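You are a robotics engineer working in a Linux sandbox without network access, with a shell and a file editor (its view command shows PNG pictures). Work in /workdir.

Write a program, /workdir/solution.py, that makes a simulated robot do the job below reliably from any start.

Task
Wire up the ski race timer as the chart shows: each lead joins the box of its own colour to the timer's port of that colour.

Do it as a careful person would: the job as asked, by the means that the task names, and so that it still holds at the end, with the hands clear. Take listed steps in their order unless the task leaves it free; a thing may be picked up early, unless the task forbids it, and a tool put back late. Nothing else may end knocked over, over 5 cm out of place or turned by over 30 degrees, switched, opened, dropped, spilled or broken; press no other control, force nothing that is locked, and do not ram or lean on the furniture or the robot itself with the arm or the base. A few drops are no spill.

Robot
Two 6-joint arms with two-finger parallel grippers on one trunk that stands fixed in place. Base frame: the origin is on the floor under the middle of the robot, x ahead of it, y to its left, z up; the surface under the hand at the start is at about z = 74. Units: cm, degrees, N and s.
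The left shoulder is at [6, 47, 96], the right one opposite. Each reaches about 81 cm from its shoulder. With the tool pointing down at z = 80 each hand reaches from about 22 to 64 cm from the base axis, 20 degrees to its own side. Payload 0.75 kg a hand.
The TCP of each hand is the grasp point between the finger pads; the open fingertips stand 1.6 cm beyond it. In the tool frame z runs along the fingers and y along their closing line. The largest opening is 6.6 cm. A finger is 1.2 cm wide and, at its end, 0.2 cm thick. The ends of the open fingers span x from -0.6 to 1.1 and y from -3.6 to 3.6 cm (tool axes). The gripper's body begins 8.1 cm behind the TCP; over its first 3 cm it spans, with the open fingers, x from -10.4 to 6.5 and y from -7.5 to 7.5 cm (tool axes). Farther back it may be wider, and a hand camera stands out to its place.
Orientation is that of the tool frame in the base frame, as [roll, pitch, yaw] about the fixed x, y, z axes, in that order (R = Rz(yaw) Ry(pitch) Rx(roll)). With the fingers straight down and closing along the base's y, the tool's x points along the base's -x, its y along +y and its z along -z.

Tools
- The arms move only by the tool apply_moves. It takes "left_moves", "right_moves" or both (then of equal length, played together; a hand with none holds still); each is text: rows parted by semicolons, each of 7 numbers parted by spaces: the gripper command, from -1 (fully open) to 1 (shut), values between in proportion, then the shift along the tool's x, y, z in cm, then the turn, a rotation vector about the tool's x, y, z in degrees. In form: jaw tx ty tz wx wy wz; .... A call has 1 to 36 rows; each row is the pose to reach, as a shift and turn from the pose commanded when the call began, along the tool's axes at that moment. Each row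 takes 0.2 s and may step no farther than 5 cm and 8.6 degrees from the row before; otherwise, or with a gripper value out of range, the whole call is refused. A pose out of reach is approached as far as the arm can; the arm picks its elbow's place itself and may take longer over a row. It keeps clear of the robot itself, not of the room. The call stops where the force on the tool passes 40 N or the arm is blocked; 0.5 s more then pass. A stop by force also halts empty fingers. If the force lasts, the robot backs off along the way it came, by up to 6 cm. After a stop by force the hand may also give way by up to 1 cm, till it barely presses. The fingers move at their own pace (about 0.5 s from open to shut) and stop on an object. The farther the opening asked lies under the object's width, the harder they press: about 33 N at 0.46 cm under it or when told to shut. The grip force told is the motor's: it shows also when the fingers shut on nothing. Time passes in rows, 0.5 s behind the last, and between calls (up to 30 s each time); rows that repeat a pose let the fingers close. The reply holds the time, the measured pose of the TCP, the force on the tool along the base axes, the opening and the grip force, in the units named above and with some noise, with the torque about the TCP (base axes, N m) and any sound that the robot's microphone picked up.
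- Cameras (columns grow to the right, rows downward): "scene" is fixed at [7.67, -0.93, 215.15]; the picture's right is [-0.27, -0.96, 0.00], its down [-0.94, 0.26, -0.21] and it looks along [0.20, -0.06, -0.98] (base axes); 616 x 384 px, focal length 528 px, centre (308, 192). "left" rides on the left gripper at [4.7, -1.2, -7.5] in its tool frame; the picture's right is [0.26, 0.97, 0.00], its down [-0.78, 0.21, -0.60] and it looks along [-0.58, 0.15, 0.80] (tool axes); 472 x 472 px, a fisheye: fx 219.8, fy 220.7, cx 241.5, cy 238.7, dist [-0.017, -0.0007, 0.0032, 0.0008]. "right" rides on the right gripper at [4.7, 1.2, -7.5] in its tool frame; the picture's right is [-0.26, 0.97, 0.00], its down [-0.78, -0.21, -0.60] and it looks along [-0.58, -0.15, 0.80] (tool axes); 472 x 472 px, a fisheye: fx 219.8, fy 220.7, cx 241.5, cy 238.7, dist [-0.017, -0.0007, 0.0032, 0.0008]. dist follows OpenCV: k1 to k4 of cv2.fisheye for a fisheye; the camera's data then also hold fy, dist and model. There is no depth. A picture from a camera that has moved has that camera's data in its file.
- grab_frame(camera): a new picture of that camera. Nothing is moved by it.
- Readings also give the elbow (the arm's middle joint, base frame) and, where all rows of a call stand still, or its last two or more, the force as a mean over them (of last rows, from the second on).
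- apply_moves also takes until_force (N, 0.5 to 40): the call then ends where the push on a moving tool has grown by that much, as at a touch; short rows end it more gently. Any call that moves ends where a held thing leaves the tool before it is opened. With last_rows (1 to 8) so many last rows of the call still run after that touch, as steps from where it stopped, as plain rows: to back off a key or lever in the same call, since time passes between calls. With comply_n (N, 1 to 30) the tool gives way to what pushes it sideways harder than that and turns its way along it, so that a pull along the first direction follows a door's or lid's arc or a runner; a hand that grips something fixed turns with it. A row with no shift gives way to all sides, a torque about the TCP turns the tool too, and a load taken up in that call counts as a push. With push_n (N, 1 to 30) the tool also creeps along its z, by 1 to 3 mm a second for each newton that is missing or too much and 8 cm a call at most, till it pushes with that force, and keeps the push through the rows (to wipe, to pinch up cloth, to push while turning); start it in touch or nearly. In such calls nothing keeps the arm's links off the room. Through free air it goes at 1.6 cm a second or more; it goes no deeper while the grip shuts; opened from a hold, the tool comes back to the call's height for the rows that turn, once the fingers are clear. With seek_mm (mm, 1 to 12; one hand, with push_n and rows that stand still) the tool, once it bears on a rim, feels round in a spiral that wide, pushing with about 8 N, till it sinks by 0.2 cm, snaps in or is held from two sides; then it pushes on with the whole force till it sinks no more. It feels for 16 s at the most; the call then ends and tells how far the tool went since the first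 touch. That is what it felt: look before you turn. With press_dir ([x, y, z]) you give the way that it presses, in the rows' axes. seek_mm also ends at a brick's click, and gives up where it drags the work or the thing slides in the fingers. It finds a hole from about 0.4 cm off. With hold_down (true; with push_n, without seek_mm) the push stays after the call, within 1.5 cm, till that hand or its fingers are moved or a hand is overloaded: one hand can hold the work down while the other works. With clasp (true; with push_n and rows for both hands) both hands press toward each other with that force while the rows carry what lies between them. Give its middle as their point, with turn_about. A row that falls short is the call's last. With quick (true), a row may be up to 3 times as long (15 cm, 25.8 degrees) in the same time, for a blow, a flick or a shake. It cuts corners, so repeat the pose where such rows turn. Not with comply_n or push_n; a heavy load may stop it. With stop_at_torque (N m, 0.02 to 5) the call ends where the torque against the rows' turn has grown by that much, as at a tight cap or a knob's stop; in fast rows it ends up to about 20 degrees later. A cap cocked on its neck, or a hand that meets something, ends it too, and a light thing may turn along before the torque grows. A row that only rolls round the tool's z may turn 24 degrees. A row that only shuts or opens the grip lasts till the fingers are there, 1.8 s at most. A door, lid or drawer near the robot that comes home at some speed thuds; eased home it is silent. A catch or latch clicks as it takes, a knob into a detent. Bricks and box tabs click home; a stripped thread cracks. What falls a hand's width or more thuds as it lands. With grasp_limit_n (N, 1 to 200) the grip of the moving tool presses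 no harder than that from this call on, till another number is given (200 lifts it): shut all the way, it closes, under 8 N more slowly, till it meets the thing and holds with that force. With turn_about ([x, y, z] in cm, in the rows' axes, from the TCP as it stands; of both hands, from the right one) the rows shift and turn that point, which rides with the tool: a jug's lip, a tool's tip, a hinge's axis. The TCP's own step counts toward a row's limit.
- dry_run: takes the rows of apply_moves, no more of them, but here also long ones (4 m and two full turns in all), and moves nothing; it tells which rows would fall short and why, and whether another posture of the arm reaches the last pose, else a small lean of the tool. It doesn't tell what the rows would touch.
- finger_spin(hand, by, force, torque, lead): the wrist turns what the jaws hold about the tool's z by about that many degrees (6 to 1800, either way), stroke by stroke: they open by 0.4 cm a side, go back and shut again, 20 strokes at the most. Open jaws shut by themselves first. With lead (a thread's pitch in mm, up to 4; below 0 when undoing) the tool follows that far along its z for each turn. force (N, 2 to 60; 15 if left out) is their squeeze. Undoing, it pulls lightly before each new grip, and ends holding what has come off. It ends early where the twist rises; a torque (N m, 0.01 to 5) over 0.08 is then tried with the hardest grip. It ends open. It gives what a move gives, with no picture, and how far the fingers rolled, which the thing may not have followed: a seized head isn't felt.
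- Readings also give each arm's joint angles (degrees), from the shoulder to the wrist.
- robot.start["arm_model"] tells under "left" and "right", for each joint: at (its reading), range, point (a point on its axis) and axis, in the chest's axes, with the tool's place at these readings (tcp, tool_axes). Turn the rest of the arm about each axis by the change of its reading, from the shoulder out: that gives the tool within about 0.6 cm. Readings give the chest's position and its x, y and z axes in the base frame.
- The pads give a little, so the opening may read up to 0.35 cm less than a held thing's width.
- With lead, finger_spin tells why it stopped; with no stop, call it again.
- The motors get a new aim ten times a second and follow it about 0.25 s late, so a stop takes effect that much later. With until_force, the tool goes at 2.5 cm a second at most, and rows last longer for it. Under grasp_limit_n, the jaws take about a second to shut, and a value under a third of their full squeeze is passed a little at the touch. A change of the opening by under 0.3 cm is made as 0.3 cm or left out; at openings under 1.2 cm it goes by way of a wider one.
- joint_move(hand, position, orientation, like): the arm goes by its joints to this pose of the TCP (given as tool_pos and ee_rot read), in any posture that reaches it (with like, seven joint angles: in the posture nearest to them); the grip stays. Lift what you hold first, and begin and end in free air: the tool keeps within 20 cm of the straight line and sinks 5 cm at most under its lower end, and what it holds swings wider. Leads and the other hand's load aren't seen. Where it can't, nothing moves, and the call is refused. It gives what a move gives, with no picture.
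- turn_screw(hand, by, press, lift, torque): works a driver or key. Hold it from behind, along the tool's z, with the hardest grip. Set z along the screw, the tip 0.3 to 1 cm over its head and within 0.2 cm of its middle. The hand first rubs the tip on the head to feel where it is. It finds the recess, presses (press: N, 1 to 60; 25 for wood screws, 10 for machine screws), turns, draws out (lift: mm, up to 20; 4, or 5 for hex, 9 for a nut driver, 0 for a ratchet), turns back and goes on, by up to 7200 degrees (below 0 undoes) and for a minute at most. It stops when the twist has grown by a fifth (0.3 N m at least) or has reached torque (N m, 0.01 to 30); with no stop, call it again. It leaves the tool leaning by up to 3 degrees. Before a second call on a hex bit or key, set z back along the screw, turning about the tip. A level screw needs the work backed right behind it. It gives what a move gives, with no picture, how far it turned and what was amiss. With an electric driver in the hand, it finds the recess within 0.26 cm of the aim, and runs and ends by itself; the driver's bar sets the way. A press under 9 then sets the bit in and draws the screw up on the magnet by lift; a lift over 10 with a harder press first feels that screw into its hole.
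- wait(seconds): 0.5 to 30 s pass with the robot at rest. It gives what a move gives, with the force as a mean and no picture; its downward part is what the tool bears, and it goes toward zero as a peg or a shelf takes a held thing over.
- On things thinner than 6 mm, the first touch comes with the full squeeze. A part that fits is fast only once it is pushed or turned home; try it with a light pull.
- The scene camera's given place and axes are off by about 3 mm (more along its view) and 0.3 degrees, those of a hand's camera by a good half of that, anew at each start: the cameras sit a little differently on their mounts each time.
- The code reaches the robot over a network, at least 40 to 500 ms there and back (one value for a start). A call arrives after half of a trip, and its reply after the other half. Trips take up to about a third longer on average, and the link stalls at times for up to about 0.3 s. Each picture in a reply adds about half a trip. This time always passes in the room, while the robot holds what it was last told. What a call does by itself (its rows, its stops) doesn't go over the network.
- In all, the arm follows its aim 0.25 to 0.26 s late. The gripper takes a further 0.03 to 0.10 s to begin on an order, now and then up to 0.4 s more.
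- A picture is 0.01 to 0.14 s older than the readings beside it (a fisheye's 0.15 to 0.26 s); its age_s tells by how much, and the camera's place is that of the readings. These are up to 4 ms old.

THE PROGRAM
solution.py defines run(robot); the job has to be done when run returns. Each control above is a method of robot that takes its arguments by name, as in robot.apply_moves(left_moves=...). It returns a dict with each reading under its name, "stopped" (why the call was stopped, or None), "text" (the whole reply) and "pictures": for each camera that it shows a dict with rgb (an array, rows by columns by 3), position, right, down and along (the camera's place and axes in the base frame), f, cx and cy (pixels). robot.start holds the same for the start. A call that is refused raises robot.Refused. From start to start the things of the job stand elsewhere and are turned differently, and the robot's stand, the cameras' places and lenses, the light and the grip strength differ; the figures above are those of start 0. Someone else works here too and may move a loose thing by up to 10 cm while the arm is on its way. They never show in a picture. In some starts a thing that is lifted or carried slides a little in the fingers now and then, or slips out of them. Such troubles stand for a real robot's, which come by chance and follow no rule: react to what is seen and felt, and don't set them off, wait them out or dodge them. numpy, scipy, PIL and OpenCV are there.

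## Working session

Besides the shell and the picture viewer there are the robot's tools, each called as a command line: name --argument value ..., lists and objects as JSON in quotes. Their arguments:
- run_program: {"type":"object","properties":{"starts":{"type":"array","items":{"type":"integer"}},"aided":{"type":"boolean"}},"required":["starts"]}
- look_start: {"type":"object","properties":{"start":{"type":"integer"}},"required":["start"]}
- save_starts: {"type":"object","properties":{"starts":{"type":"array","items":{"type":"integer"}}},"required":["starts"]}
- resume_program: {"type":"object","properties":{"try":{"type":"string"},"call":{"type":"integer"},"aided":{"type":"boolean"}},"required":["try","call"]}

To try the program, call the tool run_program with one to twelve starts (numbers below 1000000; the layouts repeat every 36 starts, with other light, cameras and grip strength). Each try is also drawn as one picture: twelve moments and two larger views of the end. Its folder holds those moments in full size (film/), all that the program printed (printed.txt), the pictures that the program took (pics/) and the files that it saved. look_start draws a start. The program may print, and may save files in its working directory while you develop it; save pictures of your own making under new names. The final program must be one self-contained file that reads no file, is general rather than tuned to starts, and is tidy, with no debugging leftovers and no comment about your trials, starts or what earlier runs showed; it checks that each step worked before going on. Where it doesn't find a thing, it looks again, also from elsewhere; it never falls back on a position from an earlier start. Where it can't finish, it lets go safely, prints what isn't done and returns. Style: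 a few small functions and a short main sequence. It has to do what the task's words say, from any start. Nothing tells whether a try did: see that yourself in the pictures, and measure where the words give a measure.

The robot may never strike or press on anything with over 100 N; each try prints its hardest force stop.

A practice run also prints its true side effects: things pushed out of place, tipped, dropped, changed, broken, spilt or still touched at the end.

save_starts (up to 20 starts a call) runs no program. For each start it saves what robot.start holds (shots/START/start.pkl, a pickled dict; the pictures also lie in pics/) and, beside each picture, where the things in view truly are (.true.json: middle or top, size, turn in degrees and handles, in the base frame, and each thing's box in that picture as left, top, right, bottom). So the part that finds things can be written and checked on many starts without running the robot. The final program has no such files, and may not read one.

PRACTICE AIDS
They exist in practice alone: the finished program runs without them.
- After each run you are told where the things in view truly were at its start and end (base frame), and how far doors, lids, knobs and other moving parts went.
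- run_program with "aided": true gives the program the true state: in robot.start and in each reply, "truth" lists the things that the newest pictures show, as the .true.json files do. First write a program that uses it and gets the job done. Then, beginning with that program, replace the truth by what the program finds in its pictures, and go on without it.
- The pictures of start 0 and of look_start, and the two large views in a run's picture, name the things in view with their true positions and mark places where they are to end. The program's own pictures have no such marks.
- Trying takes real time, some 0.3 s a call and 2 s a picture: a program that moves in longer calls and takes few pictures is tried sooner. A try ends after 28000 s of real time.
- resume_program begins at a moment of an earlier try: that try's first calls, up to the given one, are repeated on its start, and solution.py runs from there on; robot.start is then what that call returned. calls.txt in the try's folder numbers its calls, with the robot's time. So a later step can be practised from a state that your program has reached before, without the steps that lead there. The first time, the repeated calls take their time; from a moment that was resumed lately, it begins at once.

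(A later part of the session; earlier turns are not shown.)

```bash
cd /workdir && cat runs/037_start59/dbg.txt | tail -60 && cat src/60_plan.py
```

```text
   push 577 12 [ 2.86 -0.03 -0.08] [ 0.12  0.41 -0.32] [-14.6, 3.9, 8.2] 1.32 None
   push 578 16 [ 2.85 -0.05 -0.1 ] [ 0.04  0.41 -0.48] [-28.9, -14.6, 3.8] 1.32 None
   push 579 20 [ 2.86 -0.04 -0.09] [ 0.03  0.21 -0.47] [-30.3, -14.4, 3.0] 1.32 None
   push 580 24 [ 2.9   0.01 -0.11] [ 0.01  0.02 -0.16] [-27.8, -4.0, 4.6] 1.32 None
   push 581 28 [ 2.9   0.   -0.06] [ 0.07 -0.48  0.02] [-26.7, -2.1, 2.9] 1.32 None
  call 582 apply_moves stopped: stopped in row 3 (right hand): the force on the tool passed its limit at 40 N (the readings are from after the stop); the commanded pose is now the measured one
   push 582 32 [2.85 0.03 0.03] [ 0.25 -0.49 -0.18] [1.6, 5.5, 2.7] 1.32 None
  call 583 apply_moves stopped: stopped in row 4 (right hand): the force on the tool passed its limit at 40 N (the readings are from after the stop); the commanded pose is now the measured one
   push 583 36 [ 2.85  0.02 -0.  ] [ 0.09 -0.08  0.  ] [2.7, 7.2, 3.9] 1.32 None
  call 584 apply_moves stopped: stopped in row 5 (right hand): the force on the tool passed its limit at 40 N (the readings are from after the stop); the commanded pose is now the measured one
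   push 584 40 [ 2.86  0.02 -0.01] [ 0.   -0.08 -0.05] [1.1, 4.0, 4.5] 1.32 None
  call 585 apply_moves stopped: stopped in row 4 (right hand): the force on the tool passed its limit at 40 N (the readings are from after the stop); the commanded pose is now the measured one
   push 585 44 [ 2.85  0.   -0.01] [ 0.1   0.01 -0.21] [2.7, 8.2, 4.4] 1.32 None
  seated 590 0.34 2.57 [-1.93 -0.01  0.  ] [-0.   -0.05 -0.01]
   push 596 8 [ 2.65  0.05 -0.1 ] [0.01 0.25 0.07] [-16.9, -7.2, 8.1] 1.32 None
   push 597 12 [ 2.7   0.05 -0.13] [-0.07  0.44 -0.1 ] [-15.2, -0.8, 7.3] 1.32 None
   push 598 16 [ 2.81  0.01 -0.21] [0.09 0.15 0.13] [-21.0, -8.4, 0.0] 1.32 None
   push 599 20 [ 3.06  0.03 -0.28] [-0.07  0.44 -0.32] [-25.6, -3.5, 5.2] 1.32 None
   push 600 24 [ 3.52 -0.03 -0.24] [-0.14 -0.35  0.  ] [-26.1, -7.6, 0.3] 1.32 None
  call 601 apply_moves stopped: stopped in row 4 (right hand): the force on the tool passed its limit at 40 N (the readings are from after the stop); the commanded pose is now the measured one
   push 601 28 [ 3.68  0.03 -0.16] [ 0.13 -0.27 -0.27] [2.4, 7.5, 4.9] 1.32 None
  seated 606 0.35 3.03 [-1.47 -0.02  0.  ] [-0.    0.06  0.11]
## ('red', 'box') 614 [(0.27, 47.9, 1.0, -80), (0.24, 47.9, 4.8, 80), (0.24, 44.7, -4.0, 20), (0.19, 22.7, -10.4, -150)] ['right']
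  plan right red [ 20.3 -10.4] (10, 0, 180) (array([37.89, -4.45]), 0) ('TUG', array([ 24.5, -10.4]))
  tug 617 [ 24.5 -10.4] [-0.4 -0.   0. ]
   descend 3.5 [ 0.05 -0.06 -0.08]
   descend 2.4 [-0.1  -0.05 -0.07]
   descend 1.7 [-0.1   0.04  0.13]
   down [-0.11  0.   -0.15] [-4.0, -6.7, 15.6]
   relaxed [-0.12  0.01 -0.16] [-2.6, -2.7, 2.0]
   width 0.09 624
## ('red', 'box') 635 [(0.29, 44.7, -3.8, 20), (0.27, 47.9, 1.0, -80), (0.25, 47.9, 4.8, 80), (0.22, 23.9, -10.8, -140)] ['right']
  plan right red [ 20.3 -10.8] (10, 0, 0) (array([37.89, -4.45]), 10) ('TUG', array([27.9, -8.6]))
  TROUBLE the red cord is not where it was seen 639
## ('red', 'box') 645 [(0.33, 43.3, -2.6, 70), (0.25, 48.1, 3.2, 60), (0.24, 44.5, 0.4, 60), (0.24, 41.5, -6.0, -130)] ['right']
  plan right red [43.3 -2.6] (30, 0, 0) (array([34.6 ,  4.26]), 70) ('TUG', array([41.1, -7. ]))
  tug 647 [41.1 -7. ] [-0.09  0.82  0.  ]
   descend 3.5 [-0.02  0.1  -0.05]
   descend 2.4 [0.1  0.13 0.  ]
   descend 1.7 [-0.19 -0.12 -0.05]
   down [-0.28 -0.05 -0.  ] [-6.4, -8.0, 10.9]
   relaxed [-0.34 -0.07 -0.02] [-0.8, -0.4, 0.7]
   width 0.36 654
## ('red', 'box') 664 [(0.26, 47.9, 3.4, 100), (0.19, 42.9, -2.8, 10), (0.19, 36.1, -1.2, 80), (0.18, 22.7, -5.2, 140)] ['right']
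  plan left red [20.3 -5.2] (10, 0, 25) (array([37.89,  9.55]), 170) ('TUG', array([24.3, -5.6]))
  tug 667 [24.3 -5.6] [-0.82  0.06  0.  ]
   descend 3.5 [ 0.25  0.19 -0.34]
   descend 2.4 [-0.02 -0.1   0.05]
   descend 1.7 [-0.03 -0.1   0.05]
   down [-0.13 -0.15  0.09] [-1.1, 6.3, 11.9]
   relaxed [-0.16 -0.18  0.07] [-1.6, 4.1, 0.6]
   width 0.12 674
## ('red', 'box') 685 [(0.26, 47.9, 3.4, -100), (0.2, 34.3, -1.4, -40), (0.18, 42.9, -2.8, -10), (0.18, 22.7, 1.2, 160)] ['right']
  TROUBLE no red plug lies where it can be grasped 685
## ('red', 'box') 691 [(0.25, 47.9, 0.8, -100), (0.23, 47.7, 5.0, -100), (0.14, 42.1, -2.4, 10), (0.12, 35.1, -0.4, 80)] ['right']
  plan left red [23.7 -1.8] (10, 0, 0) (array([39.76,  5.3 ]), 0) ('TUG', array([28.5, -1.2]))
  TROUBLE the red cord is not where it was seen 695
## ('red', 'box') 701 [(0.29, 47.9, 4.6, 90), (0.26, 47.9, 1.0, -80), (0.17, 41.7, -1.6, 60), (0.16, 39.1, -3.0, 180)] ['right']
  plan left red [20.3 -0.6] (10, 0, 180) (array([37.89, 15.55]), 10) ('TUG', array([24.9,  2. ]))
real time 730 calls 702


# ---------------------------------------------------------------- planning

EDGES = (  # of one side of the gripper with its fingers ajar, in the tool's axes; the first is the fingertip's
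    ((-0.5, 1.45, 1.5), (0.95, 1.45, 1.5)),
    ((-0.5, 1.45, 1.5), (-2.8, 3.7, -4.5)), ((0.95, 1.45, 1.5), (2.8, 3.7, -4.5)),
    ((-3, 7.5, -8), (2.5, 7.5, -8)), ((-3, 0, -8), (-3, 7.5, -8)), ((2.5, 0, -8), (2.5, 7.5, -8)),
    ((-10.4, 2.4, -10), (-3, 2.4, -12)), ((6.5, 2.4, -8.2), (5, 2.4, -7.3)), ((3.5, 3, -10), (3.5, 3, -22)))
GRIPPER = np.concatenate([np.linspace(*edge, 8) * (1, side, 1) for edge in EDGES for side in (1, -1)])

# A style is the lean, roll and yaw of the tool on what it grasps. A plug is plugged in from the best style alone.
BEST_STYLE = (LEAN, 0, 0)
STYLES = sorted(itertools.product((LEAN, 10, -10), (0, 12, -12, 24, -24), (0, 180)),
                key=lambda style: abs(style[1]) + style[2] / 10)
CORD_STYLES = [(lean, 0, yaw) for yaw in (0, 180, 25, -25, 155, -155) for lean in (10, -10, LEAN)]

# An arm takes a plug and lays it on a spot or, with no spot, plugs it in. Given a cord, it drags that to the spot.
Step = collections.namedtuple("Step", "arm colour plug style spot cord", defaults=(None, None))


class Bench:
    """The table with its row of boxes, and what is known of the plugs."""

    def __init__(self, sockets):
        self.sockets, self.row = sockets, sockets[COLOURS[0], "port"]
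        self.height = np.mean([socket[2, 3] for socket in sockets.values()]) - SOCKET_HEIGHT
        self.front = min(socket[0, 3] for socket in sockets.values())
        self.filled = {}                         # for each socket with a plug in it, whether that is home
        self.pulled = []                         # sockets from which a plug had to be pulled out again
        self.misses = []                         # colour, place and kind of trouble of what could not be taken
        self.laid = []                           # colours and places of plugs that were laid down
        self.table = None                        # the newest map of the whole table

    def map(self, views, xs, ys):
        """The tints at the height of lying plugs, and the points that they belong to."""
        points = grid(np.arange(*xs, 0.2), np.arange(*ys, 0.2), self.height + RADIUS)
        on_table = (apply(inv(self.row), points)[..., :1] < -0.5) & (points[..., :1] > EDGE)
        tints = mosaic(views, points, (0, 0, 1))
        tints[..., :-1] -= cv2.medianBlur((255 * tints[..., :-1]).astype(np.uint8), 41) / 255
        return tints.clip(0) * on_table, points

    def map_round(self, view, place):
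        x, y, _ = place[:3, 3]
        return self.map([view], (x - 8, x + 8), (y - 8, y + 8))

    def missed(self, colour, place):
        """The kinds of trouble that were met at a place."""
        return [kind for name, where, kind in self.misses if name == colour and distance(where, place) < 3]

    def just_laid(self, colour, plug):
        return any(name == colour and distance(where, plug) < 4 for name, where in self.laid[-1:])

    def loose(self, colour, least, near=None):
        """The plugs of a colour that lie on the table, or on the strip of it that leads to a socket."""
        strip = slice(None) if near is None else abs(self.table[1][0, :, 1] - self.sockets[near][1, 3]) < 11
        found = find_plugs(*[layers[:, strip] for layers in self.table], colour)
        found = [(score - 0.2 * self.missed(colour, plug).count(Absent), plug) for score, plug in found]
        found = [(score, plug) for score, plug in found if score > least and not self.is_plugged(colour, plug)]
        found = sorted(found, key=lambda item: -item[0])[:2 - len(self.anchors(colour))]
        return [plug for score, plug in found if score > min(found[0][0] - 0.3, 0.45)]

    def cords(self, colour):
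        """Poses along a lead's cord, but for the stretch that hangs from a socket."""
        return [cord for cord in find_cords(*self.table, colour) if cord[0, 3] < self.front - 12
                or all(abs(cord[1, 3] - socket[1, 3]) > 4.5 for socket in self.anchors(colour))]

    def strays(self, colour):
        """Places where a cord goes out of sight: in between the boxes, over the table's edge, or anywhere else."""
        cords = [cord[:2, 3] for cord in self.cords(colour) if abs(cord[0, 0]) > 0.5]
        points = self.table[1].reshape(-1, 3)
        ends = [points[(lengths * (lengths < CORD)).argmax()] for lengths in self.from_anchors(colour)]
        return ([self.lying(self.front, y, 0) for x, y in cords if x > self.front - 3]
                + [self.lying(EDGE - 1, y, 180) for x, y in cords if x < EDGE + 3] + [pose(end) for end in ends])

    def anchors(self, colour):
        """The sockets that hold an end of a lead."""
        return [self.sockets[key] for key in self.filled if key[0] == colour]

    def from_anchors(self, colour):
        """For each of these sockets a map of the lengths of cord from there."""
        return [cord_lengths(*self.table, colour, self.lying(self.front - 4, socket[1, 3], 0))
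                for socket in self.anchors(colour)]

    def in_the_way(self, plug, key):
        """Whether a plug lies where it could not be taken once this socket is filled."""
        x, y, _ = (inv(self.sockets[key]) @ plug)[:3, 3]
        return x > -8 and abs(y) < 5.5

    def is_plugged(self, colour, plug):
        """Whether this is how a plug that sits in a socket shows in the map."""
        places = [inv(socket) @ plug for socket in self.anchors(colour)]
        return any(place[0, 3] > -3 and abs(place[1, 3]) < 4 and abs(place[0, 0]) > 0.9 for place in places)

    def spots(self):
        """A grid of x, y and yaw for laying plugs down."""
        return grid(np.arange(EDGE + 7, self.front - 9, 2), np.arange(-40, 41, 2), np.arange(-105, 106, 15))

    @functools.cache
    def ease(self, arm):
        """For each spot, how likely an arm can grasp a plug laid there, which may spring round a little."""
        reached = [self.can_grasp(arm, self.lying(*spot)) for spot in self.spots.reshape(-1, 3)]
        reached = np.reshape(reached, self.spots.shape[:3]).astype(float)
        return reached * gaussian_filter(reached, (0.7, 1.2, 1.5), mode="nearest")

    def lying(self, x, y, yaw):
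        return pose((x, y, self.height + RADIUS), yaw)

    def clearance(self, tool):
        """How far the gripper stays from the boxes, from plugs that are in and from the robot's stand."""
        points = apply(tool, GRIPPER)
        height, before = points[:, 2] - self.height, -apply(inv(self.row), points)[:, 0]
        tall = np.any([abs(points[:, 1] - self.sockets[colour, "box"][1, 3]) < 8.5 for colour in TALL], axis=0)
        gaps = [np.maximum(before - 2 * tall * (height > 7), height - 11 - 5.5 * tall),
                np.maximum(points[:, 0] - 18, height - 10)]
        for key in self.filled:
            local = apply(inv(self.sockets[key]), points)
            gaps.append(np.maximum(-local[:, 0] - 4, norm(local[:, 1:], axis=1) - RADIUS))
        return np.min(gaps)

    def can_grasp(self, arm, plug, style=BEST_STYLE, spare=4):
        tool = grasp(plug, style)
        return (all(self.clearance(raised(tool, by)) > 0.3 + spare / 8 for by in (0, 2, 4))
                and all(arm.posture(raised(tool, by), spare) is not None for by in (13, 0, 7)))


def raised(tool, by):
    return twist((0, 0, by)) @ tool


def grasp(plug, style):
    """The tool's pose round a lying plug, a little behind its middle, with the fingertips on the table."""
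    lean, roll, yaw = style
    tool = tool_pose(apply(plug, (-0.25, 0, 0)), yaw_of(plug) + yaw, lean, roll)
    too_low = plug[2, 3] - RADIUS - apply(tool, GRIPPER[:16])[:, 2].min()
    return tool @ twist((0, 0, too_low / tool[2, 2]))


HELD = inv(grasp(pose(), BEST_STYLE))            # where a plug is meant to lie in the hand


def offered(socket, held, depth, left=0.0, up=0.0, pitch=0.0):
    """The tool's pose that holds the pin's tip this deep in a socket."""
    return socket @ pose((depth - HALF - PIN, left, up), pitch=pitch) @ inv(held)


STAND_OFF = (-6.5, 0, 2, -12)                    # depth, left, up and pitch from where plug and socket are measured


def rolled(arm, socket):
    """The socket's pose, rolled about its axis so that this arm can work it; None if it cannot."""
    for roll in (0, 8, -8, 16, -16, 24, -24):
        turned = socket @ pose(roll=roll * arm.side)
        postures = [arm.posture(offered(turned, HELD, *place)) for place in ((PIN + 0.5,), (0,), (-3, 0, 1), STAND_OFF)]
        if all(angles is not None for angles in postures) and np.ptp(postures, axis=0).max() < 75:
            return turned
    return None


def able(arms, socket):
    """The arms that can work a socket, the one that does it with less roll first."""
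    arms = [arm for arm in arms if rolled(arm, socket) is not None]
    return sorted(arms, key=lambda arm: abs(rolled(arm, socket)[2, 1]))


def free_spots(bench, takers, colour, plug):
    """Poses to lay a plug down in for a taker, the best first; a lead with no end in must not trail to the edge."""
    (tints, points), (x, y, yaw) = bench.table, np.moveaxis(bench.spots, -1, 0)
    clutter = tints[..., :-1].max(2) * (norm(points - plug[:3, 3], axis=-1) > 2)
    covers = [patch(clutter, turn, -2, 2, -2.5, 2.5) + patch(clutter, turn, -4.9, 4.9, -2, 2) for turn in yaw[0, 0]]
    cells = [np.indices(x.shape)[2], (x - points[0, 0, 0]) / 0.2, (y - points[0, 0, 1]) / 0.2]
    ease, turn = np.max([bench.ease(arm) for arm in takers], axis=0), abs((yaw - yaw_of(plug) + 180) % 360 - 180)
    cost = map_coordinates(covers, cells, order=0) + 0.004 * np.hypot(x - plug[0, 3], y - plug[1, 3]) + 0.0008 * turn
    cost += 0.002 * abs(y - bench.sockets[colour, "port"][1, 3]) - 0.25 * ease
    cost += sum(0.04 * (np.hypot(x - old[0, 3], y - old[1, 3]) < 4.5) for name, old in bench.laid if name == colour)
    if not bench.anchors(colour):
        cost += 0.015 * (EDGE + 11 + 25 * np.cos(np.radians(yaw)) - x).clip(0) + 0.0015 * turn
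    return [bench.lying(*spot) for spot in bench.spots[ease > 0.5][np.argsort(cost[ease > 0.5])]]


def plan_relay(bench, arms, takers, colour, plug):
    """A step that lays a plug where one of the takers can grasp it; None if there is none."""
    grasps = [(arm, style) for style in STYLES for arm in sorted(arms, key=lambda arm: arm not in takers)
              if bench.can_grasp(arm, plug, style)]
    skip = len(bench.missed(colour, plug)) // 2 % max(len(grasps), 1)
    spots, grasps = free_spots(bench, takers, colour, plug), grasps[skip:] + grasps[:skip]
    for first, (arm, style) in itertools.product(range(0, len(spots), 25), grasps):
        for spot in spots[first:first + 25]:
            if bench.can_grasp(arm, spot, style):
                return Step(arm, colour, plug, style, spot)
    return None


def hoist(bench, arm, plug, tool):
    """The detour, high over the boxes, on which a held cord draws up a plug that hangs over the table's edge."""
    top = tool_pose((bench.front - 2, tool[1, 3] + 7 * arm.side, bench.height + 28), lean=50)
    return [top @ pose(yaw=180 if tool[0, 0] > 0 else 0)] if plug[0, 3] < EDGE else []


def tug_spots(bench, colour, plug, cord, length):
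    """Poses to drag a cord to, held at this length from its plug, so that the plug follows to the open table."""
    middle, leash = ((EDGE + bench.front) / 2, bench.sockets[colour, "port"][1, 3], 0), distance(cord, plug)
    if plug[0, 3] < EDGE:
        ys = (bench.anchors(colour) or [cord])[0][1, 3] + np.array([-13, -7, 7, 13])
        return [bench.lying(bench.front - 11, y, yaw_of(cord)) for y in sorted(ys, key=lambda y: -abs(y - cord[1, 3]))]

    def cost(spot):
        return abs((spot + (plug - spot) * leash / distance(spot, plug))[:3, 3] - middle) @ (0.7, 0.2, 0)

    spots = [twist(far * pose(yaw=yaw)[:3, 0]) @ cord for far in (7, 10, 13) for yaw in range(0, 360, 30)]
    return sorted((spot for spot in spots if spot[0, 3] > EDGE + 3 and distance(spot, plug) > leash + 4
                   and all(distance(spot, socket) < CORD - length for socket in bench.anchors(colour))), key=cost)


def plan_tug(bench, arms, colour, plug):
    """A step that draws a plug, or the end of its cord that shows, to the open table; None if there is none."""
    lengths, plugs, cords = cord_lengths(*bench.table, colour, plug), [plug] + bench.loose(colour, 0.45), []
    costs = lengths + sum(12 * (lengths > others) for others in bench.from_anchors(colour))
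    for cord in bench.cords(colour):
        cell = norm(bench.table[1] - cord[:3, 3], axis=-1).argmin()
        clear = EDGE + 2 < cord[0, 3] < bench.front - 3 and min(distance(cord, other) for other in plugs) > 3.5
        if clear and lengths.flat[cell] < (30 if plug[0, 3] > EDGE else 8.5):
            cords.append((costs.flat[cell] + 5 * len(bench.missed(colour, cord)), lengths.flat[cell], cord))
    for _, length, cord in sorted(cords, key=lambda item: item[0]):
        grasps = [(arm, style) for style in CORD_STYLES for arm in arms if bench.can_grasp(arm, cord, style)
                  and all(arm.posture(top) is not None for top in hoist(bench, arm, plug, grasp(cord, style)))]
        for spot, (arm, style) in itertools.product(tug_spots(bench, colour, plug, cord, length)[:8], grasps):
            if bench.can_grasp(arm, spot, style):
                return Step(arm, colour, plug, style, spot, cord)
    return None


def steps(bench, arms, key):
    """Steps toward filling a socket, the best first.

    Of two loose plugs the one nearer to the table's edge goes first, as its pull swings the other away from there.
    """
    for colour in COLOURS:
        for plug in bench.loose(colour, 0.6, key) if colour != key[0] else ():
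            if bench.in_the_way(plug, key) and len(bench.missed(colour, plug)) < 3:
                yield plan_relay(bench, arms, arms, colour, plug)
    colour, takers = key[0], able(arms, bench.sockets[key])
    plugs = sorted(bench.loose(colour, 0.3), key=lambda plug: (
        len(bench.missed(colour, plug)) // 4, not bench.just_laid(colour, plug),
        not bench.in_the_way(plug, key), plug[0, 3]))
    for plug in plugs:
        missed = bench.missed(colour, plug)
        if missed[-1:] == [Covered] or len(missed) in (3, 5):
            yield plan_tug(bench, arms, colour, plug)
        for arm in takers:
            if len(missed) < 2 and bench.can_grasp(arm, plug):
                yield Step(arm, colour, plug, BEST_STYLE)
        yield plan_relay(bench, arms, takers, colour, plug)
    for plug in sorted(plugs + bench.strays(colour), key=lambda plug: len(bench.missed(colour, plug)) // 2):
        yield plan_tug(bench, arms, colour, plug)


def plan(bench, arms, key):
    for step in filter(None, steps(bench, arms, key)):
        return step
    raise Trouble(f"no {key[0]} plug lies where it can be grasped")
```

```bash
cd /workdir && cat src/70_act.py src/80_main.py; cat /tmp/extra.py; cat build.sh
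```

```text
# ---------------------------------------------------------------- handling plugs

LOOKOUTS = ((15, 101), (9, 98), (22, 104))       # y and z from which the left hand looks at the table
SWEEP = np.array([0, 8, 16, 8, 0, -8, -16, -8, 0, 0])  # rolls of the wrist that sweep a pin's tip 1 cm to each side
WIGGLE = [(6, 8)] * 2 + [(6, -8)] * 2 + [(-6, 8)] * 2 + [(-6, -8)] * 2 + [(0, 0)]  # N to the left and up in a push


def park(arm):
    """Take the hand, open, to its place at the side."""
    arm.opening = OPEN
    if arm.astray:
        arm.jump(station(arm, *PARK))
    else:
        arm.move(station(arm, *PARK))


def look_around(arms, bench, attempt):
    """Map the table anew with both hands; a deep table takes two pictures from each."""
    views = []
    for arm in arms:
        for x in np.linspace(bench.front - 9, 38, 1 + (bench.front > 50.5)):
            arm.move(station(arm, x, *LOOKOUTS[attempt % len(LOOKOUTS)], 0, 0, 0))
            views.append(arm.look())
        arm.jump(station(arm, *PARK))            # so that the errors of relative moves do not add up
    bench.table = bench.map(views, (EDGE - 3, bench.front + 2), (-55, 55))


def holds(arm):
    return arm.opening == 0 and 1.1 < arm.width() < 1.6


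def check_held(arm):
    if not holds(arm):
        raise Absent(f"the {arm.hand} hand holds no plug")


def haul(arm, *targets, **options):
    """Move with a plug in the hand; a move that is stopped is put down to a cord."""
    try:
        arm.move(*targets, **options)
    except Trouble as trouble:
        raise Covered("the plug is held back or has slipped") from trouble
    check_held(arm)


def look_down(arm, bench, place, style):
    """Bring the hand over a place on the table, and return its view with a map made from it."""
    arm.move(raised(grasp(place, style), 13), raised(grasp(place, style), 7))
    view = arm.look()
    return view, bench.map_round(view, place)


def look_closely(arm, bench, colour, plug, style):
    """A lying plug's exact pose as seen from over it."""
    for _ in range(3):
        (view, near), expected = look_down(arm, bench, plug, style), plug
        score, plug = max(find_plugs(*near, colour),
                          key=lambda found: min(found[0], 0.7) - 0.04 * distance(found[1], expected))
        plug, fit = fit_plug(view, plug @ pose(yaw=style[2]), colour, np.array([0.3, 0.2, 0.1, 4, 2]))
        dbg("  close look", ncall(arm.robot), round(score, 2), round(fit, 2), expected[:3, 3], plug[:3, 3], round(yaw_of(expected)), round(yaw_of(plug)), "pitch", np.degrees(plug[2, 0]).round(1))
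        plug = bench.lying(*plug[:2, 3], yaw_of(plug) + style[2])
        if score < 0.35 or fit < 0.25:
            break
        if not bench.can_grasp(arm, plug, style, spare=0):
            raise Trouble(f"the {colour} plug cannot be grasped as it lies")
        if distance(plug, expected) < 2 and abs(yaw_of(inv(expected) @ plug)) < 25:
            return plug
        arm.move(raised(arm.pose(), 6))
    raise Absent(f"the {colour} plug is not where it was seen")


def close_on(arm, tool, down, squeeze=200):
    """Come down round what lies on the table, aiming this far below it, and shut the fingers."""
    arm.grip(AJAR)
    for height in (3.5, 2.4, 1.7, 1.6, 1.5):
        arm.move(raised(tool, height))
        miss = (inv(raised(tool, height)) @ arm.pose())[:3, 3]
        dbg("   descend", height, miss)
        if height < 2 and abs(miss[1]) < 0.25 and norm(miss) < 0.45:
            break
    arm.move(raised(tool, -down), step=1, learn=False)
    dbg("   down", (inv(tool) @ arm.pose())[:3, 3], arm.reply[arm.hand + "_contact_force"])
    arm.relax()
    dbg("   relaxed", (inv(tool) @ arm.pose())[:3, 3], arm.reply[arm.hand + "_contact_force"])
    arm.grip(0, squeeze)
    dbg("   width", arm.width(), ncall(arm.robot))


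def way_up(arm, bench, plug, style):
    """Poses that lift a lying plug tail first, as steeply as can be, so that a cord across its pin stays behind."""
    tip, hand = plug @ pose((HALF + PIN, 0, 0.4)), pose((-HALF - PIN, 0, 0)) @ inv(plug) @ grasp(plug, style)
    for steep in (55, 45, 35, 20):
        stages = ((steep / 2, 0), (steep, 0), (steep, 5))
        way = [tip @ pose(pitch=-tilt) @ twist((-back, 0, 0)) @ hand for tilt, back in stages]
        way.append(raised(way[-1], 9 - 9.5 * np.sin(np.radians(steep))))
        if all(bench.clearance(tool) > 0.8 and arm.posture(tool) is not None for tool in way):
            dbg("   tail first", steep)
            return way
    return [raised(grasp(plug, style), 7)]


def pick(arm, bench, plug, style, wary):
    """Grasp a plug and lift it; if wary, not with a cord in the fingers."""
    close_on(arm, grasp(plug, style), 0.15)
    check_held(arm)
    if wary and arm.width() > 2 * RADIUS - 0.03:
        raise Covered("a cord is caught with the plug")
    haul(arm, *way_up(arm, bench, plug, style), step=2, learn=False)


def tug(arm, bench, colour, plug, style, spot, cord):
    """Take a lead by its cord and drag that to a spot; a plug that hangs over the table's edge is hoisted first."""
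    seen = [inv(cord) @ found for found in find_cords(*look_down(arm, bench, cord, style)[1], colour)]
    seen = [found[:3, 3] for found in seen if abs(found[0, 0]) > 0.8 and norm(found[:3, 3]) < 2.5]
    if not seen:
        raise Absent(f"the {colour} cord is not where it was seen")
    tool, end = grasp(cord @ twist(min(seen, key=norm)), style), grasp(spot, style)
    dbg("  tug", ncall(arm.robot), cord[:2, 3], min(seen, key=norm))
    close_on(arm, tool, 0.4, squeeze=8)
    way = [raised(tool, 2), *hoist(bench, arm, plug, tool), raised(end, 2.5), raised(end, 0.7)]
    arm.move(*way, step=1.2, learn=False)
    bench.laid.append((colour, twist((spot - cord)[:3, 3]) @ plug))


def carry(arm, bench, target):
    """Take a held plug to a pose, in a lane that keeps clear of the boxes and of the robot's stand."""
    ends = [arm.pose(), target.copy()]
    if distance(ends[0], target) < 7 and norm(turn_of(inv(target) @ ends[0])) < 25:
        ends = []
    for end in ends:
        end[0, 3], end[2, 3] = np.clip(end[0, 3], 30, bench.front - 11), bench.height + 9.5
    haul(arm, *[end for end in ends if arm.posture(end) is not None], target, step=2.4)


def lay_down(arm, bench, tool):
    carry(arm, bench, raised(tool, 4))
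    arm.move(raised(tool, 1.2))
    arm.move(raised(tool, 0.1), step=1, learn=False)
    arm.grip(AJAR)
    arm.move(raised(tool, 13))


def tip_in(arm, socket, held):
    """Where the pin's tip is: how deep in the socket, how far to its left and above it."""
    return apply(inv(socket) @ arm.pose() @ held, (HALF + PIN, 0, 0))


def measure(arm, bench, key):
    """Bring the plug before a socket; find the socket's pose and the plug's pose in the hand in one picture."""
    socket = rolled(arm, bench.sockets[key])
    carry(arm, bench, offered(socket, HELD, *STAND_OFF))
    view = arm.look()
    plug, fit = fit_plug(view, arm.pose() @ HELD, key[0], np.array([0.5, 0.15, 0.25, 1.5, 7]))
    held, seen = inv(arm.pose()) @ plug, fit_socket([view], socket, key, depth=False)
    slid = inv(HELD) @ held
    dbg("  measure", ncall(arm.robot), round(fit, 2), "held", slid[:3, 3], turn_of(slid), "socket", (inv(socket) @ seen)[:3, 3], "q", arm.angles())
    if fit < 0.25 or abs(slid[0, 3]) > 0.9 or abs(slid[2, 3]) > 0.6 or norm(turn_of(slid)) > 13:
        raise Trouble("the plug lies badly in the hand")
    return seen, held


def find_hole(arm, socket, held, spread):
    """Set the tip on the socket a little above its hole, then sweep it from side to side and down till it is in."""
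    for depth, up in ((-3.5, 1.2), (-2.2, 0.6), (-1.4, 0.25), (-0.9, 0.1), (-0.5, 0)):
        arm.move(offered(socket, held, depth, 0, spread + up))
        dbg("   near", depth, tip_in(arm, socket, held))
    dbg("   trail", ncall(arm.robot), arm.trail[0], arm.trail[1])
    for depth in (-0.15, 0.2, 0.5):
        arm.move(offered(socket, held, depth, 0, spread), learn=False)
        dbg("   touch", depth, tip_in(arm, socket, held), arm.reply[arm.hand + "_contact_force"])
        if tip_in(arm, socket, held)[0] < depth - 0.2:
            break
    for up in np.arange(spread, -2.5 * spread, -0.07):
        check_held(arm)
        target = offered(socket, held, tip_in(arm, socket, held)[0], 0, up)
        arm.press(target, socket, [(4, 0, 0)] * len(SWEEP), spread * SWEEP)
        dbg("   sweep", ncall(arm.robot), round(up, 2), tip_in(arm, socket, held), arm.reply[arm.hand + "_contact_force"])
        if tip_in(arm, socket, held)[0] > 0.65:
            return True
    arm.move(offered(socket, held, -1.5), offered(socket, held, -3, 0, 1), step=1, learn=False)
    return False


def work(arm, socket, held, way):
    """Push (way 1) or pull (-1) at a plug in strokes, harder where it sticks, and yield its depth after each."""
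    force, depth = 8, tip_in(arm, socket, held)[0]
    while force <= 44 and holds(arm):
        arm.press(offered(socket, held, depth), socket, [(way * min(force, 30), *side) for side in WIGGLE])
        before, depth = depth, tip_in(arm, socket, held)[0]
        dbg("   push" if way > 0 else "   pull", ncall(arm.robot), force, tip_in(arm, socket, held), turn_of(inv(socket) @ arm.pose() @ held), arm.reply[arm.hand + "_contact_force"], arm.width(), arm.reply.get("heard"))
        force += 1 if abs(depth - before) > (0.5 if force < 32 else 0.15) else 4
        yield depth


def let_go(arm):
    arm.relax()
    arm.grip(AJAR)
    arm.move(arm.pose() @ twist((0, 0, -6)), step=2)
    arm.grip(OPEN)


def push_home(arm, socket, held):
    """Push a plug in, with one more stroke after it snaps; let go, draw back and tell whether it has snapped."""
    snaps, snapped = arm.snaps, False
    for depth in work(arm, socket, held, 1):
        if snapped or depth > PIN + 0.6:
            break
        snapped = arm.snaps > snaps
    let_go(arm)
    return arm.snaps > snaps


def pull_out(arm, socket, held):
    """Pull a plug out, or else let go of it; tell whether it has come out."""
    if any(depth < 1.2 and holds(arm) for depth in work(arm, socket, held, -1)):
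        arm.move(offered(socket, held, -1), offered(socket, held, -3, 0, 1), step=1, learn=False)
        return True
    let_go(arm)
    return False


def seated(arm, key, socket):
    """The pose of the plug that sits in a socket below the hand, and the gap that is left before its shoulder."""
    view = arm.look()
    socket = fit_socket([view], socket, key, depth=False)
    plug, fit = fit_plug(view, socket @ pose((-HALF - 0.3, 0, 0)), key[0], np.array([1, 0.02, 0.02, 0.3, 0.3]))
    gap = -HALF - (inv(socket) @ plug)[0, 3]
    dbg("  seated", ncall(arm.robot), round(fit, 2), round(PIN - gap, 2), (inv(socket) @ plug)[:3, 3], turn_of(inv(socket) @ plug))
    if fit < 0.2 or gap < -0.8:
        raise Trouble(f"there is no plug in the {key[0]} {key[1]}")
    return plug, gap


def grasp_again(arm, socket, plug, gap):
    """Take hold of a plug that sits in a socket, and return its pose in the hand."""
    tool, arm.opening = offered(socket, HELD, PIN - gap), AJAR
    for back in (3.5, 2.4, 1.2, 0):
        arm.move(tool @ twist((0, 0, -back)), step=1, learn=back > 2)
    arm.grip(0)
    return inv(arm.pose()) @ plug


def secure(arm, bench, key, socket, snapped):
    """See that a socket's plug is home. One that is not is grasped anew and pushed, and at last pulled out."""
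    for attempt in range(4):
        bench.filled.pop(key, None)
        plug, gap = seated(arm, key, socket)
        bench.filled[key] = gap < 0.2 if attempt else gap < 0.11 and snapped
        if bench.filled[key] or attempt == 3:
            return
        held = grasp_again(arm, socket, plug, gap)
        if attempt != 2 or bench.pulled.count(key) > 1:
            push_home(arm, socket, held)
        elif pull_out(arm, socket, held):
            bench.pulled.append(key)
            del bench.filled[key]
            raise Trouble(f"something is in the way in the {key[0]} {key[1]}")


def plug_in(arm, bench, key):
    for spread in (0.15, 0.25, 0.35):
        socket, held = measure(arm, bench, key)
        if find_hole(arm, socket, held, spread):
            secure(arm, bench, key, socket, push_home(arm, socket, held))
            return
    raise Trouble(f"the plug does not go into the {key[0]} {key[1]}")


@contextlib.contextmanager
def or_lay_down(arm, bench, tool):
    """If what follows fails with a plug in the air, lay that down."""
    try:
        yield
    except Trouble:
        if holds(arm) and arm.pose()[2, 3] > bench.height + 2.5:
            lay_down(arm, bench, tool)
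        raise


def withdraw(arm, bench):
    """Let go of whatever is between the fingers, and go up and away."""
    with contextlib.suppress(Trouble):
        if arm.opening == 0:
            arm.grip(AJAR)
        height = arm.pose()[2, 3] - bench.height
        if height < 12:
            back = arm.pose() @ twist((0, 0, -5 if height > 3 else 0))
            arm.move(back, raised(back, 15 - (back[2, 3] - bench.height)), learn=False)
    with contextlib.suppress(Trouble):
        park(arm)


# ---------------------------------------------------------------- the job

# The yellow and blue leads, which lie in front, are tied to the timer before any lead is swept across the table.
ORDER = (("yellow", "port"), ("blue", "port"), ("blue", "box"), ("yellow", "box"),
         ("green", "port"), ("green", "box"), ("red", "port"), ("red", "box"))


def transfer(arm, bench, key, colour, plug, style, spot):
    """Pick up a plug, and plug it in or lay it on a spot; if that fails, put it back."""
    wary = Covered not in bench.missed(colour, plug)
    plug = look_closely(arm, bench, colour, plug, style)
    with or_lay_down(arm, bench, grasp(plug, style)):
        pick(arm, bench, plug, style, wary)
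        if spot is None:
            plug_in(arm, bench, key)
        else:
            lay_down(arm, bench, grasp(spot, style))
            bench.laid.append((colour, spot))


def take_step(bench, key, arm, colour, plug, style, spot, cord):
    try:
        if cord is None:
            transfer(arm, bench, key, colour, plug, style, spot)
        else:
            bench.misses += [(colour, cord, Trouble), (colour, plug, Trouble)]
            tug(arm, bench, colour, plug, style, spot, cord)
    except Trouble as trouble:
        if cord is None:
            bench.misses.append((colour, plug, type(trouble)))
        raise
    finally:
        withdraw(arm, bench)


def connect(arms, bench, key):
    """Get a loose plug of its colour into a socket."""
    failures = 0
    for _ in range(12):
        if key in bench.filled or failures > 6:
            return
        try:
            look_around(arms, bench, failures)
            dbg("##", key, ncall(arms[0].robot), [(round(float(s), 2), *p[:2, 3].round(1).tolist(), round(yaw_of(p))) for s, p in find_plugs(*bench.table, key[0])], [a.hand for a in able(arms, bench.sockets[key])])
            step = plan(bench, arms, key)
            dbg("  plan", step.arm.hand, step.colour, step.plug[:2, 3], step.style, None if step.spot is None else (step.spot[:2, 3], round(yaw_of(step.spot))), "" if step.cord is None else ("TUG", step.cord[:2, 3]))
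            take_step(bench, key, *step)
        except Trouble as trouble:
            dbg("  TROUBLE", trouble, ncall(arms[0].robot))
            print(f"Not yet in the {key[0]} {key[1]}: {trouble}.")
            failures += 1


def inspect(arms, bench, key):
    """Look whether a plug is still home; if it is not, push it home or lay it down before its socket."""
    arm = able(arms, bench.sockets[key])[0]
    socket = rolled(arm, bench.sockets[key])
    over, spot = offered(socket, HELD, PIN) @ twist((0, 0, -7)), bench.lying(bench.front - 15, socket[1, 3], 0)
    with contextlib.suppress(Trouble), or_lay_down(arm, bench, grasp(spot, BEST_STYLE)):
        arm.move(raised(over, 6), over)
        secure(arm, bench, key, socket, bench.filled[key])
    withdraw(arm, bench)


def explore(arms):
    """Calibrate the arms and find the sockets, looking again if that does not work."""
    for attempt in range(3):
        try:
            for arm in arms:
                park(arm)
            views = survey(arms[0], attempt) + survey(arms[1], attempt)
            calibrate(arms, views)
            bench = Bench(find_sockets(views))
            dbg("cal", arms[0].error, arms[1].error, "height", bench.height, {k: s[:3, 3].round(2).tolist() for k, s in bench.sockets.items()})
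            if not all(able(arms, socket) for socket in bench.sockets.values()):
                raise Trouble("a socket seems to be out of reach")
            return bench
        except Trouble as trouble:
            print(f"Looking again, as {trouble}.")
    return None


def run(robot):
    arms = [Arm(robot, "left"), Arm(robot, "right")]
    bench = explore(arms)
    if bench is None:
        print("No lead is plugged in: the sockets were not found.")
        return
    for _ in range(4):
        for key in ORDER:
            connect(arms, bench, key)
        for key in list(bench.filled):
            inspect(arms, bench, key)
        undone = [" ".join(key) for key in ORDER if not bench.filled.get(key)]
        if not undone:
            break
    print("Not plugged in fully: " + ", ".join(undone) + "." if undone else "All four leads are plugged in.")
_connect = connect
def connect(arms, bench, key):
    _connect(arms, bench, key)
    if key == ("red", "box"):
        raise SystemExit
_tug = tug
_N = [0]
def tug(arm, bench, colour, plug, style, spot, cord):
    if colour == "red" and ncall(arm.robot) > 600:
        _N[0] += 1
        if _N[0] > 5: raise SystemExit
    _tug(arm, bench, colour, plug, style, spot, cord)
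#!/bin/bash
# build.sh [replay-run call] : development build;  build.sh final : the final program
cd /workdir
if [ "$1" = final ]; then cat src/[1-8]*.py | grep -v '^ *dbg(' > solution.py; python3 -c "import solution"; exit; fi
{ cat src/[1-8]*.py $EXTRA; if [ -n "$1" ]; then echo "_REPLAY=('$(ls -d /workdir/runs/$1*)',$2)"; else echo "_REPLAY=None"; fi; cat src/99_dev.py; } > solution.py
python3 -c "import solution"
```

```bash
cd /workdir && ls runs/037_start59 | head -20; cat off.py | head -60; cat src/99_dev.py
```

```text
calls.txt
dbg.txt
film
film.png
log0.pkl
log1.pkl
log2.pkl
pics
printed.txt
solution.py
"""offline helper: load a run's log and rebuild arms and views"""
import pickle,sys,glob,time,os
exec(''.join(open(f).read() for f in sorted(glob.glob('/workdir/src/[1-8]*.py'))),globals())
np.set_printoptions(precision=2, suppress=True, linewidth=200)
def dbg(*a): print(*a)
class Fake:
    def __init__(s,st): s.start=st
def rundir(run): return glob.glob(f'/workdir/runs/{run}*')[0]
_d=open('/workdir/src/99_dev.py').read();import pickle as _pk,os as _os;exec(_d[_d.index('def _pack'):])
def rawlog(run):
    d=rundir(run);return pickle.load(open(d+'/log.pkl','rb')) if os.path.exists(d+'/log.pkl') else _load(d)
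def load(run,ncal=20,cal=True):
    d=rundir(run);st,lg=rawlog(run)
    rob=Fake(st);arms=[Arm(rob,'left'),Arm(rob,'right')];views=[]
    for n,(nm,kw,r) in enumerate(lg):
        if not isinstance(r,dict): continue
        if nm=='grab_frame':
            if kw['camera']=='scene': continue
            a=arms[kw['camera']=='right'];v=View(a,r['pictures'][a.hand]);v.n=n+1;v.reply=a.reply;views.append(v)
        else:
            for a in arms: a.reply=r
    for a in arms:
        vs=iter([v for v in views[:ncal] if v.arm is a]);a.move=lambda *x,**k:None;a.look=lambda:next(vs);survey(a,0);del a.move,a.look
    if cal:
        f=d+'/err.pkl'
        if os.path.exists(f):
            for a,e in zip(arms,pickle.load(open(f,'rb'))): a.error=e
        else:
            print(calibrate(arms,views[:ncal])); pickle.dump([a.error for a in arms],open(f,'wb'))
        for v in views: v.pose=v.corrected(v.arm.error)
    return arms,views,lg
def tile(ims,cols,out='/workdir/v/a.png',sc=1):
    ims=[cv2.resize(i,None,fx=sc,fy=sc,interpolation=cv2.INTER_CUBIC) if sc!=1 else i for i in ims]
    ims=[np.dstack([i]*3) if i.ndim==2 else i for i in ims]
    H=max(i.shape[0] for i in ims);W=max(i.shape[1] for i in ims)
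    ims=[np.pad(i,((0,H-i.shape[0]+2),(0,W-i.shape[1]+2),(0,0))) for i in ims]
    while len(ims)%cols: ims.append(ims[0]*0)
    cv2.imwrite(out,np.clip(np.vstack([np.hstack(ims[i:i+cols]) for i in range(0,len(ims),cols)]),0,255).astype(np.uint8)[...,::-1])
def draw(v,curves,sc=4,r=60,text=None):
    px=np.concatenate([v.pixels(c).reshape(-1,2) for c in curves]);c=np.clip(np.round((px.min(0)+px.max(0))/2).astype(int),0,470)
    im=cv2.resize(np.pad((255*(v.rgb/255.)**.6).astype(np.uint8),((r,r),(r,r),(0,0)))[c[1]:c[1]+2*r,c[0]:c[0]+2*r],None,fx=sc,fy=sc,interpolation=cv2.INTER_CUBIC)
    for p in px: cv2.circle(im,tuple(np.round((p-c+r+.5)*sc-.5).astype(int).tolist()),1,(0,255,255),-1)
    im=im[::-1,::-1].copy()
    cv2.putText(im,str(text if text is not None else getattr(v,'n','')),(3,14),0,.5,(255,255,255),1)
    return im
def scatter(xy,xr,yr,size=(900,700),col=None,gridstep=None,rad=1):
    im=np.full((size[1],size[0],3),255,np.uint8)
    f=lambda p:(int((p[0]-xr[0])/(xr[1]-xr[0])*size[0]),int((yr[1]-p[1])/(yr[1]-yr[0])*size[1]))
    gx,gy=gridstep or (5,5)
    for x in np.arange(np.ceil(min(xr)/gx)*gx,max(xr),gx): cv2.line(im,f((x,yr[0])),f((x,yr[1])),(220,220,220));cv2.putText(im,f'{x:.3g}',(f((x,0))[0],size[1]-5),0,.4,0)
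    for y in np.arange(np.ceil(min(yr)/gy)*gy,max(yr),gy): cv2.line(im,f((xr[0],y)),f((xr[1],y)),(220,220,220));cv2.putText(im,f'{y:.3g}',(2,f((0,y))[1]),0,.4,0)
    for k,p in enumerate(xy):
        if np.isfinite(p).all() and abs(np.array(p)).max()<1e4: cv2.circle(im,f(p),rad,(200,0,0) if col is None else col[k],-1)
    return im

# ======== development wrapper
import sys as _sys, pickle as _pk, time as _time, os as _os, traceback as _tb
np.set_printoptions(precision=2, suppress=True, linewidth=200)
_LOGF = None
def dbg(*a):
    if _LOGF: print(*a, file=_LOGF, flush=True)
class _Spy:
    def __init__(s, robot, replay=None):
        s.r = robot; s.Refused = robot.Refused; s.log = []; s.replay = replay
        s.start = replay[0] if replay else robot.start
    def __getattr__(s, name):
        def call(**kw):
            n = len(s.log)
            if s.replay and n < len(s.replay[1]):
                nm, k0, r = s.replay[1][n]
                if nm != name: dbg('REPLAY MISMATCH', n, nm, name)
            else:
                try: r = getattr(s.r, name)(**kw)
                except s.Refused as e:
                    dbg('REFUSED', name, e); s.log.append((name, kw, e)); raise
            s.log.append((name, kw, r))
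            if isinstance(r, Exception): raise r
            if r.get('stopped'): dbg('  call', n + 1, name, 'stopped:', r['stopped'])
            return r
        return call
def ncall(robot): return len(robot.log)
_run = run
def run(robot):
    global _LOGF
    _LOGF = open('dbg.txt', 'w')
    replay = None
    if _REPLAY:
        st, lg = _load(_REPLAY[0]); replay = (st, lg[:_REPLAY[1]])
    spy = _Spy(robot, replay); t = _time.time()
    try: _run(spy)
    except SystemExit: pass
    except Exception:
        dbg(_tb.format_exc()); raise
    finally:
        dbg('real time', round(_time.time() - t), 'calls', len(spy.log))
        _save(spy.start, spy.log)
def _pack(r):
    if not isinstance(r, dict): return str(r)
    return {**r, 'pictures': {k: {**p, 'rgb': cv2.imencode('.png', p['rgb'])[1]} for k, p in r.get('pictures', {}).items()}}
def _unpack(r):
    if not isinstance(r, dict): return r
    return {**r, 'pictures': {k: {**p, 'rgb': cv2.imdecode(p['rgb'], 1)} for k, p in r['pictures'].items()}}
def _save(start, log):
    items = [('start', {}, start)] + log
    for k in range(0, len(items), 250):
        _pk.dump([(a, b, _pack(c)) for a, b, c in items[k:k + 250]], open(f'log{k // 250}.pkl', 'wb'))
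def _load(d):
    items, k = [], 0
    while _os.path.exists(f'{d}/log{k}.pkl'):
        items += [(a, b, _unpack(c)) for a, b, c in _pk.load(open(f'{d}/log{k}.pkl', 'rb'))]; k += 1
    return items[0][2], items[1:]
```

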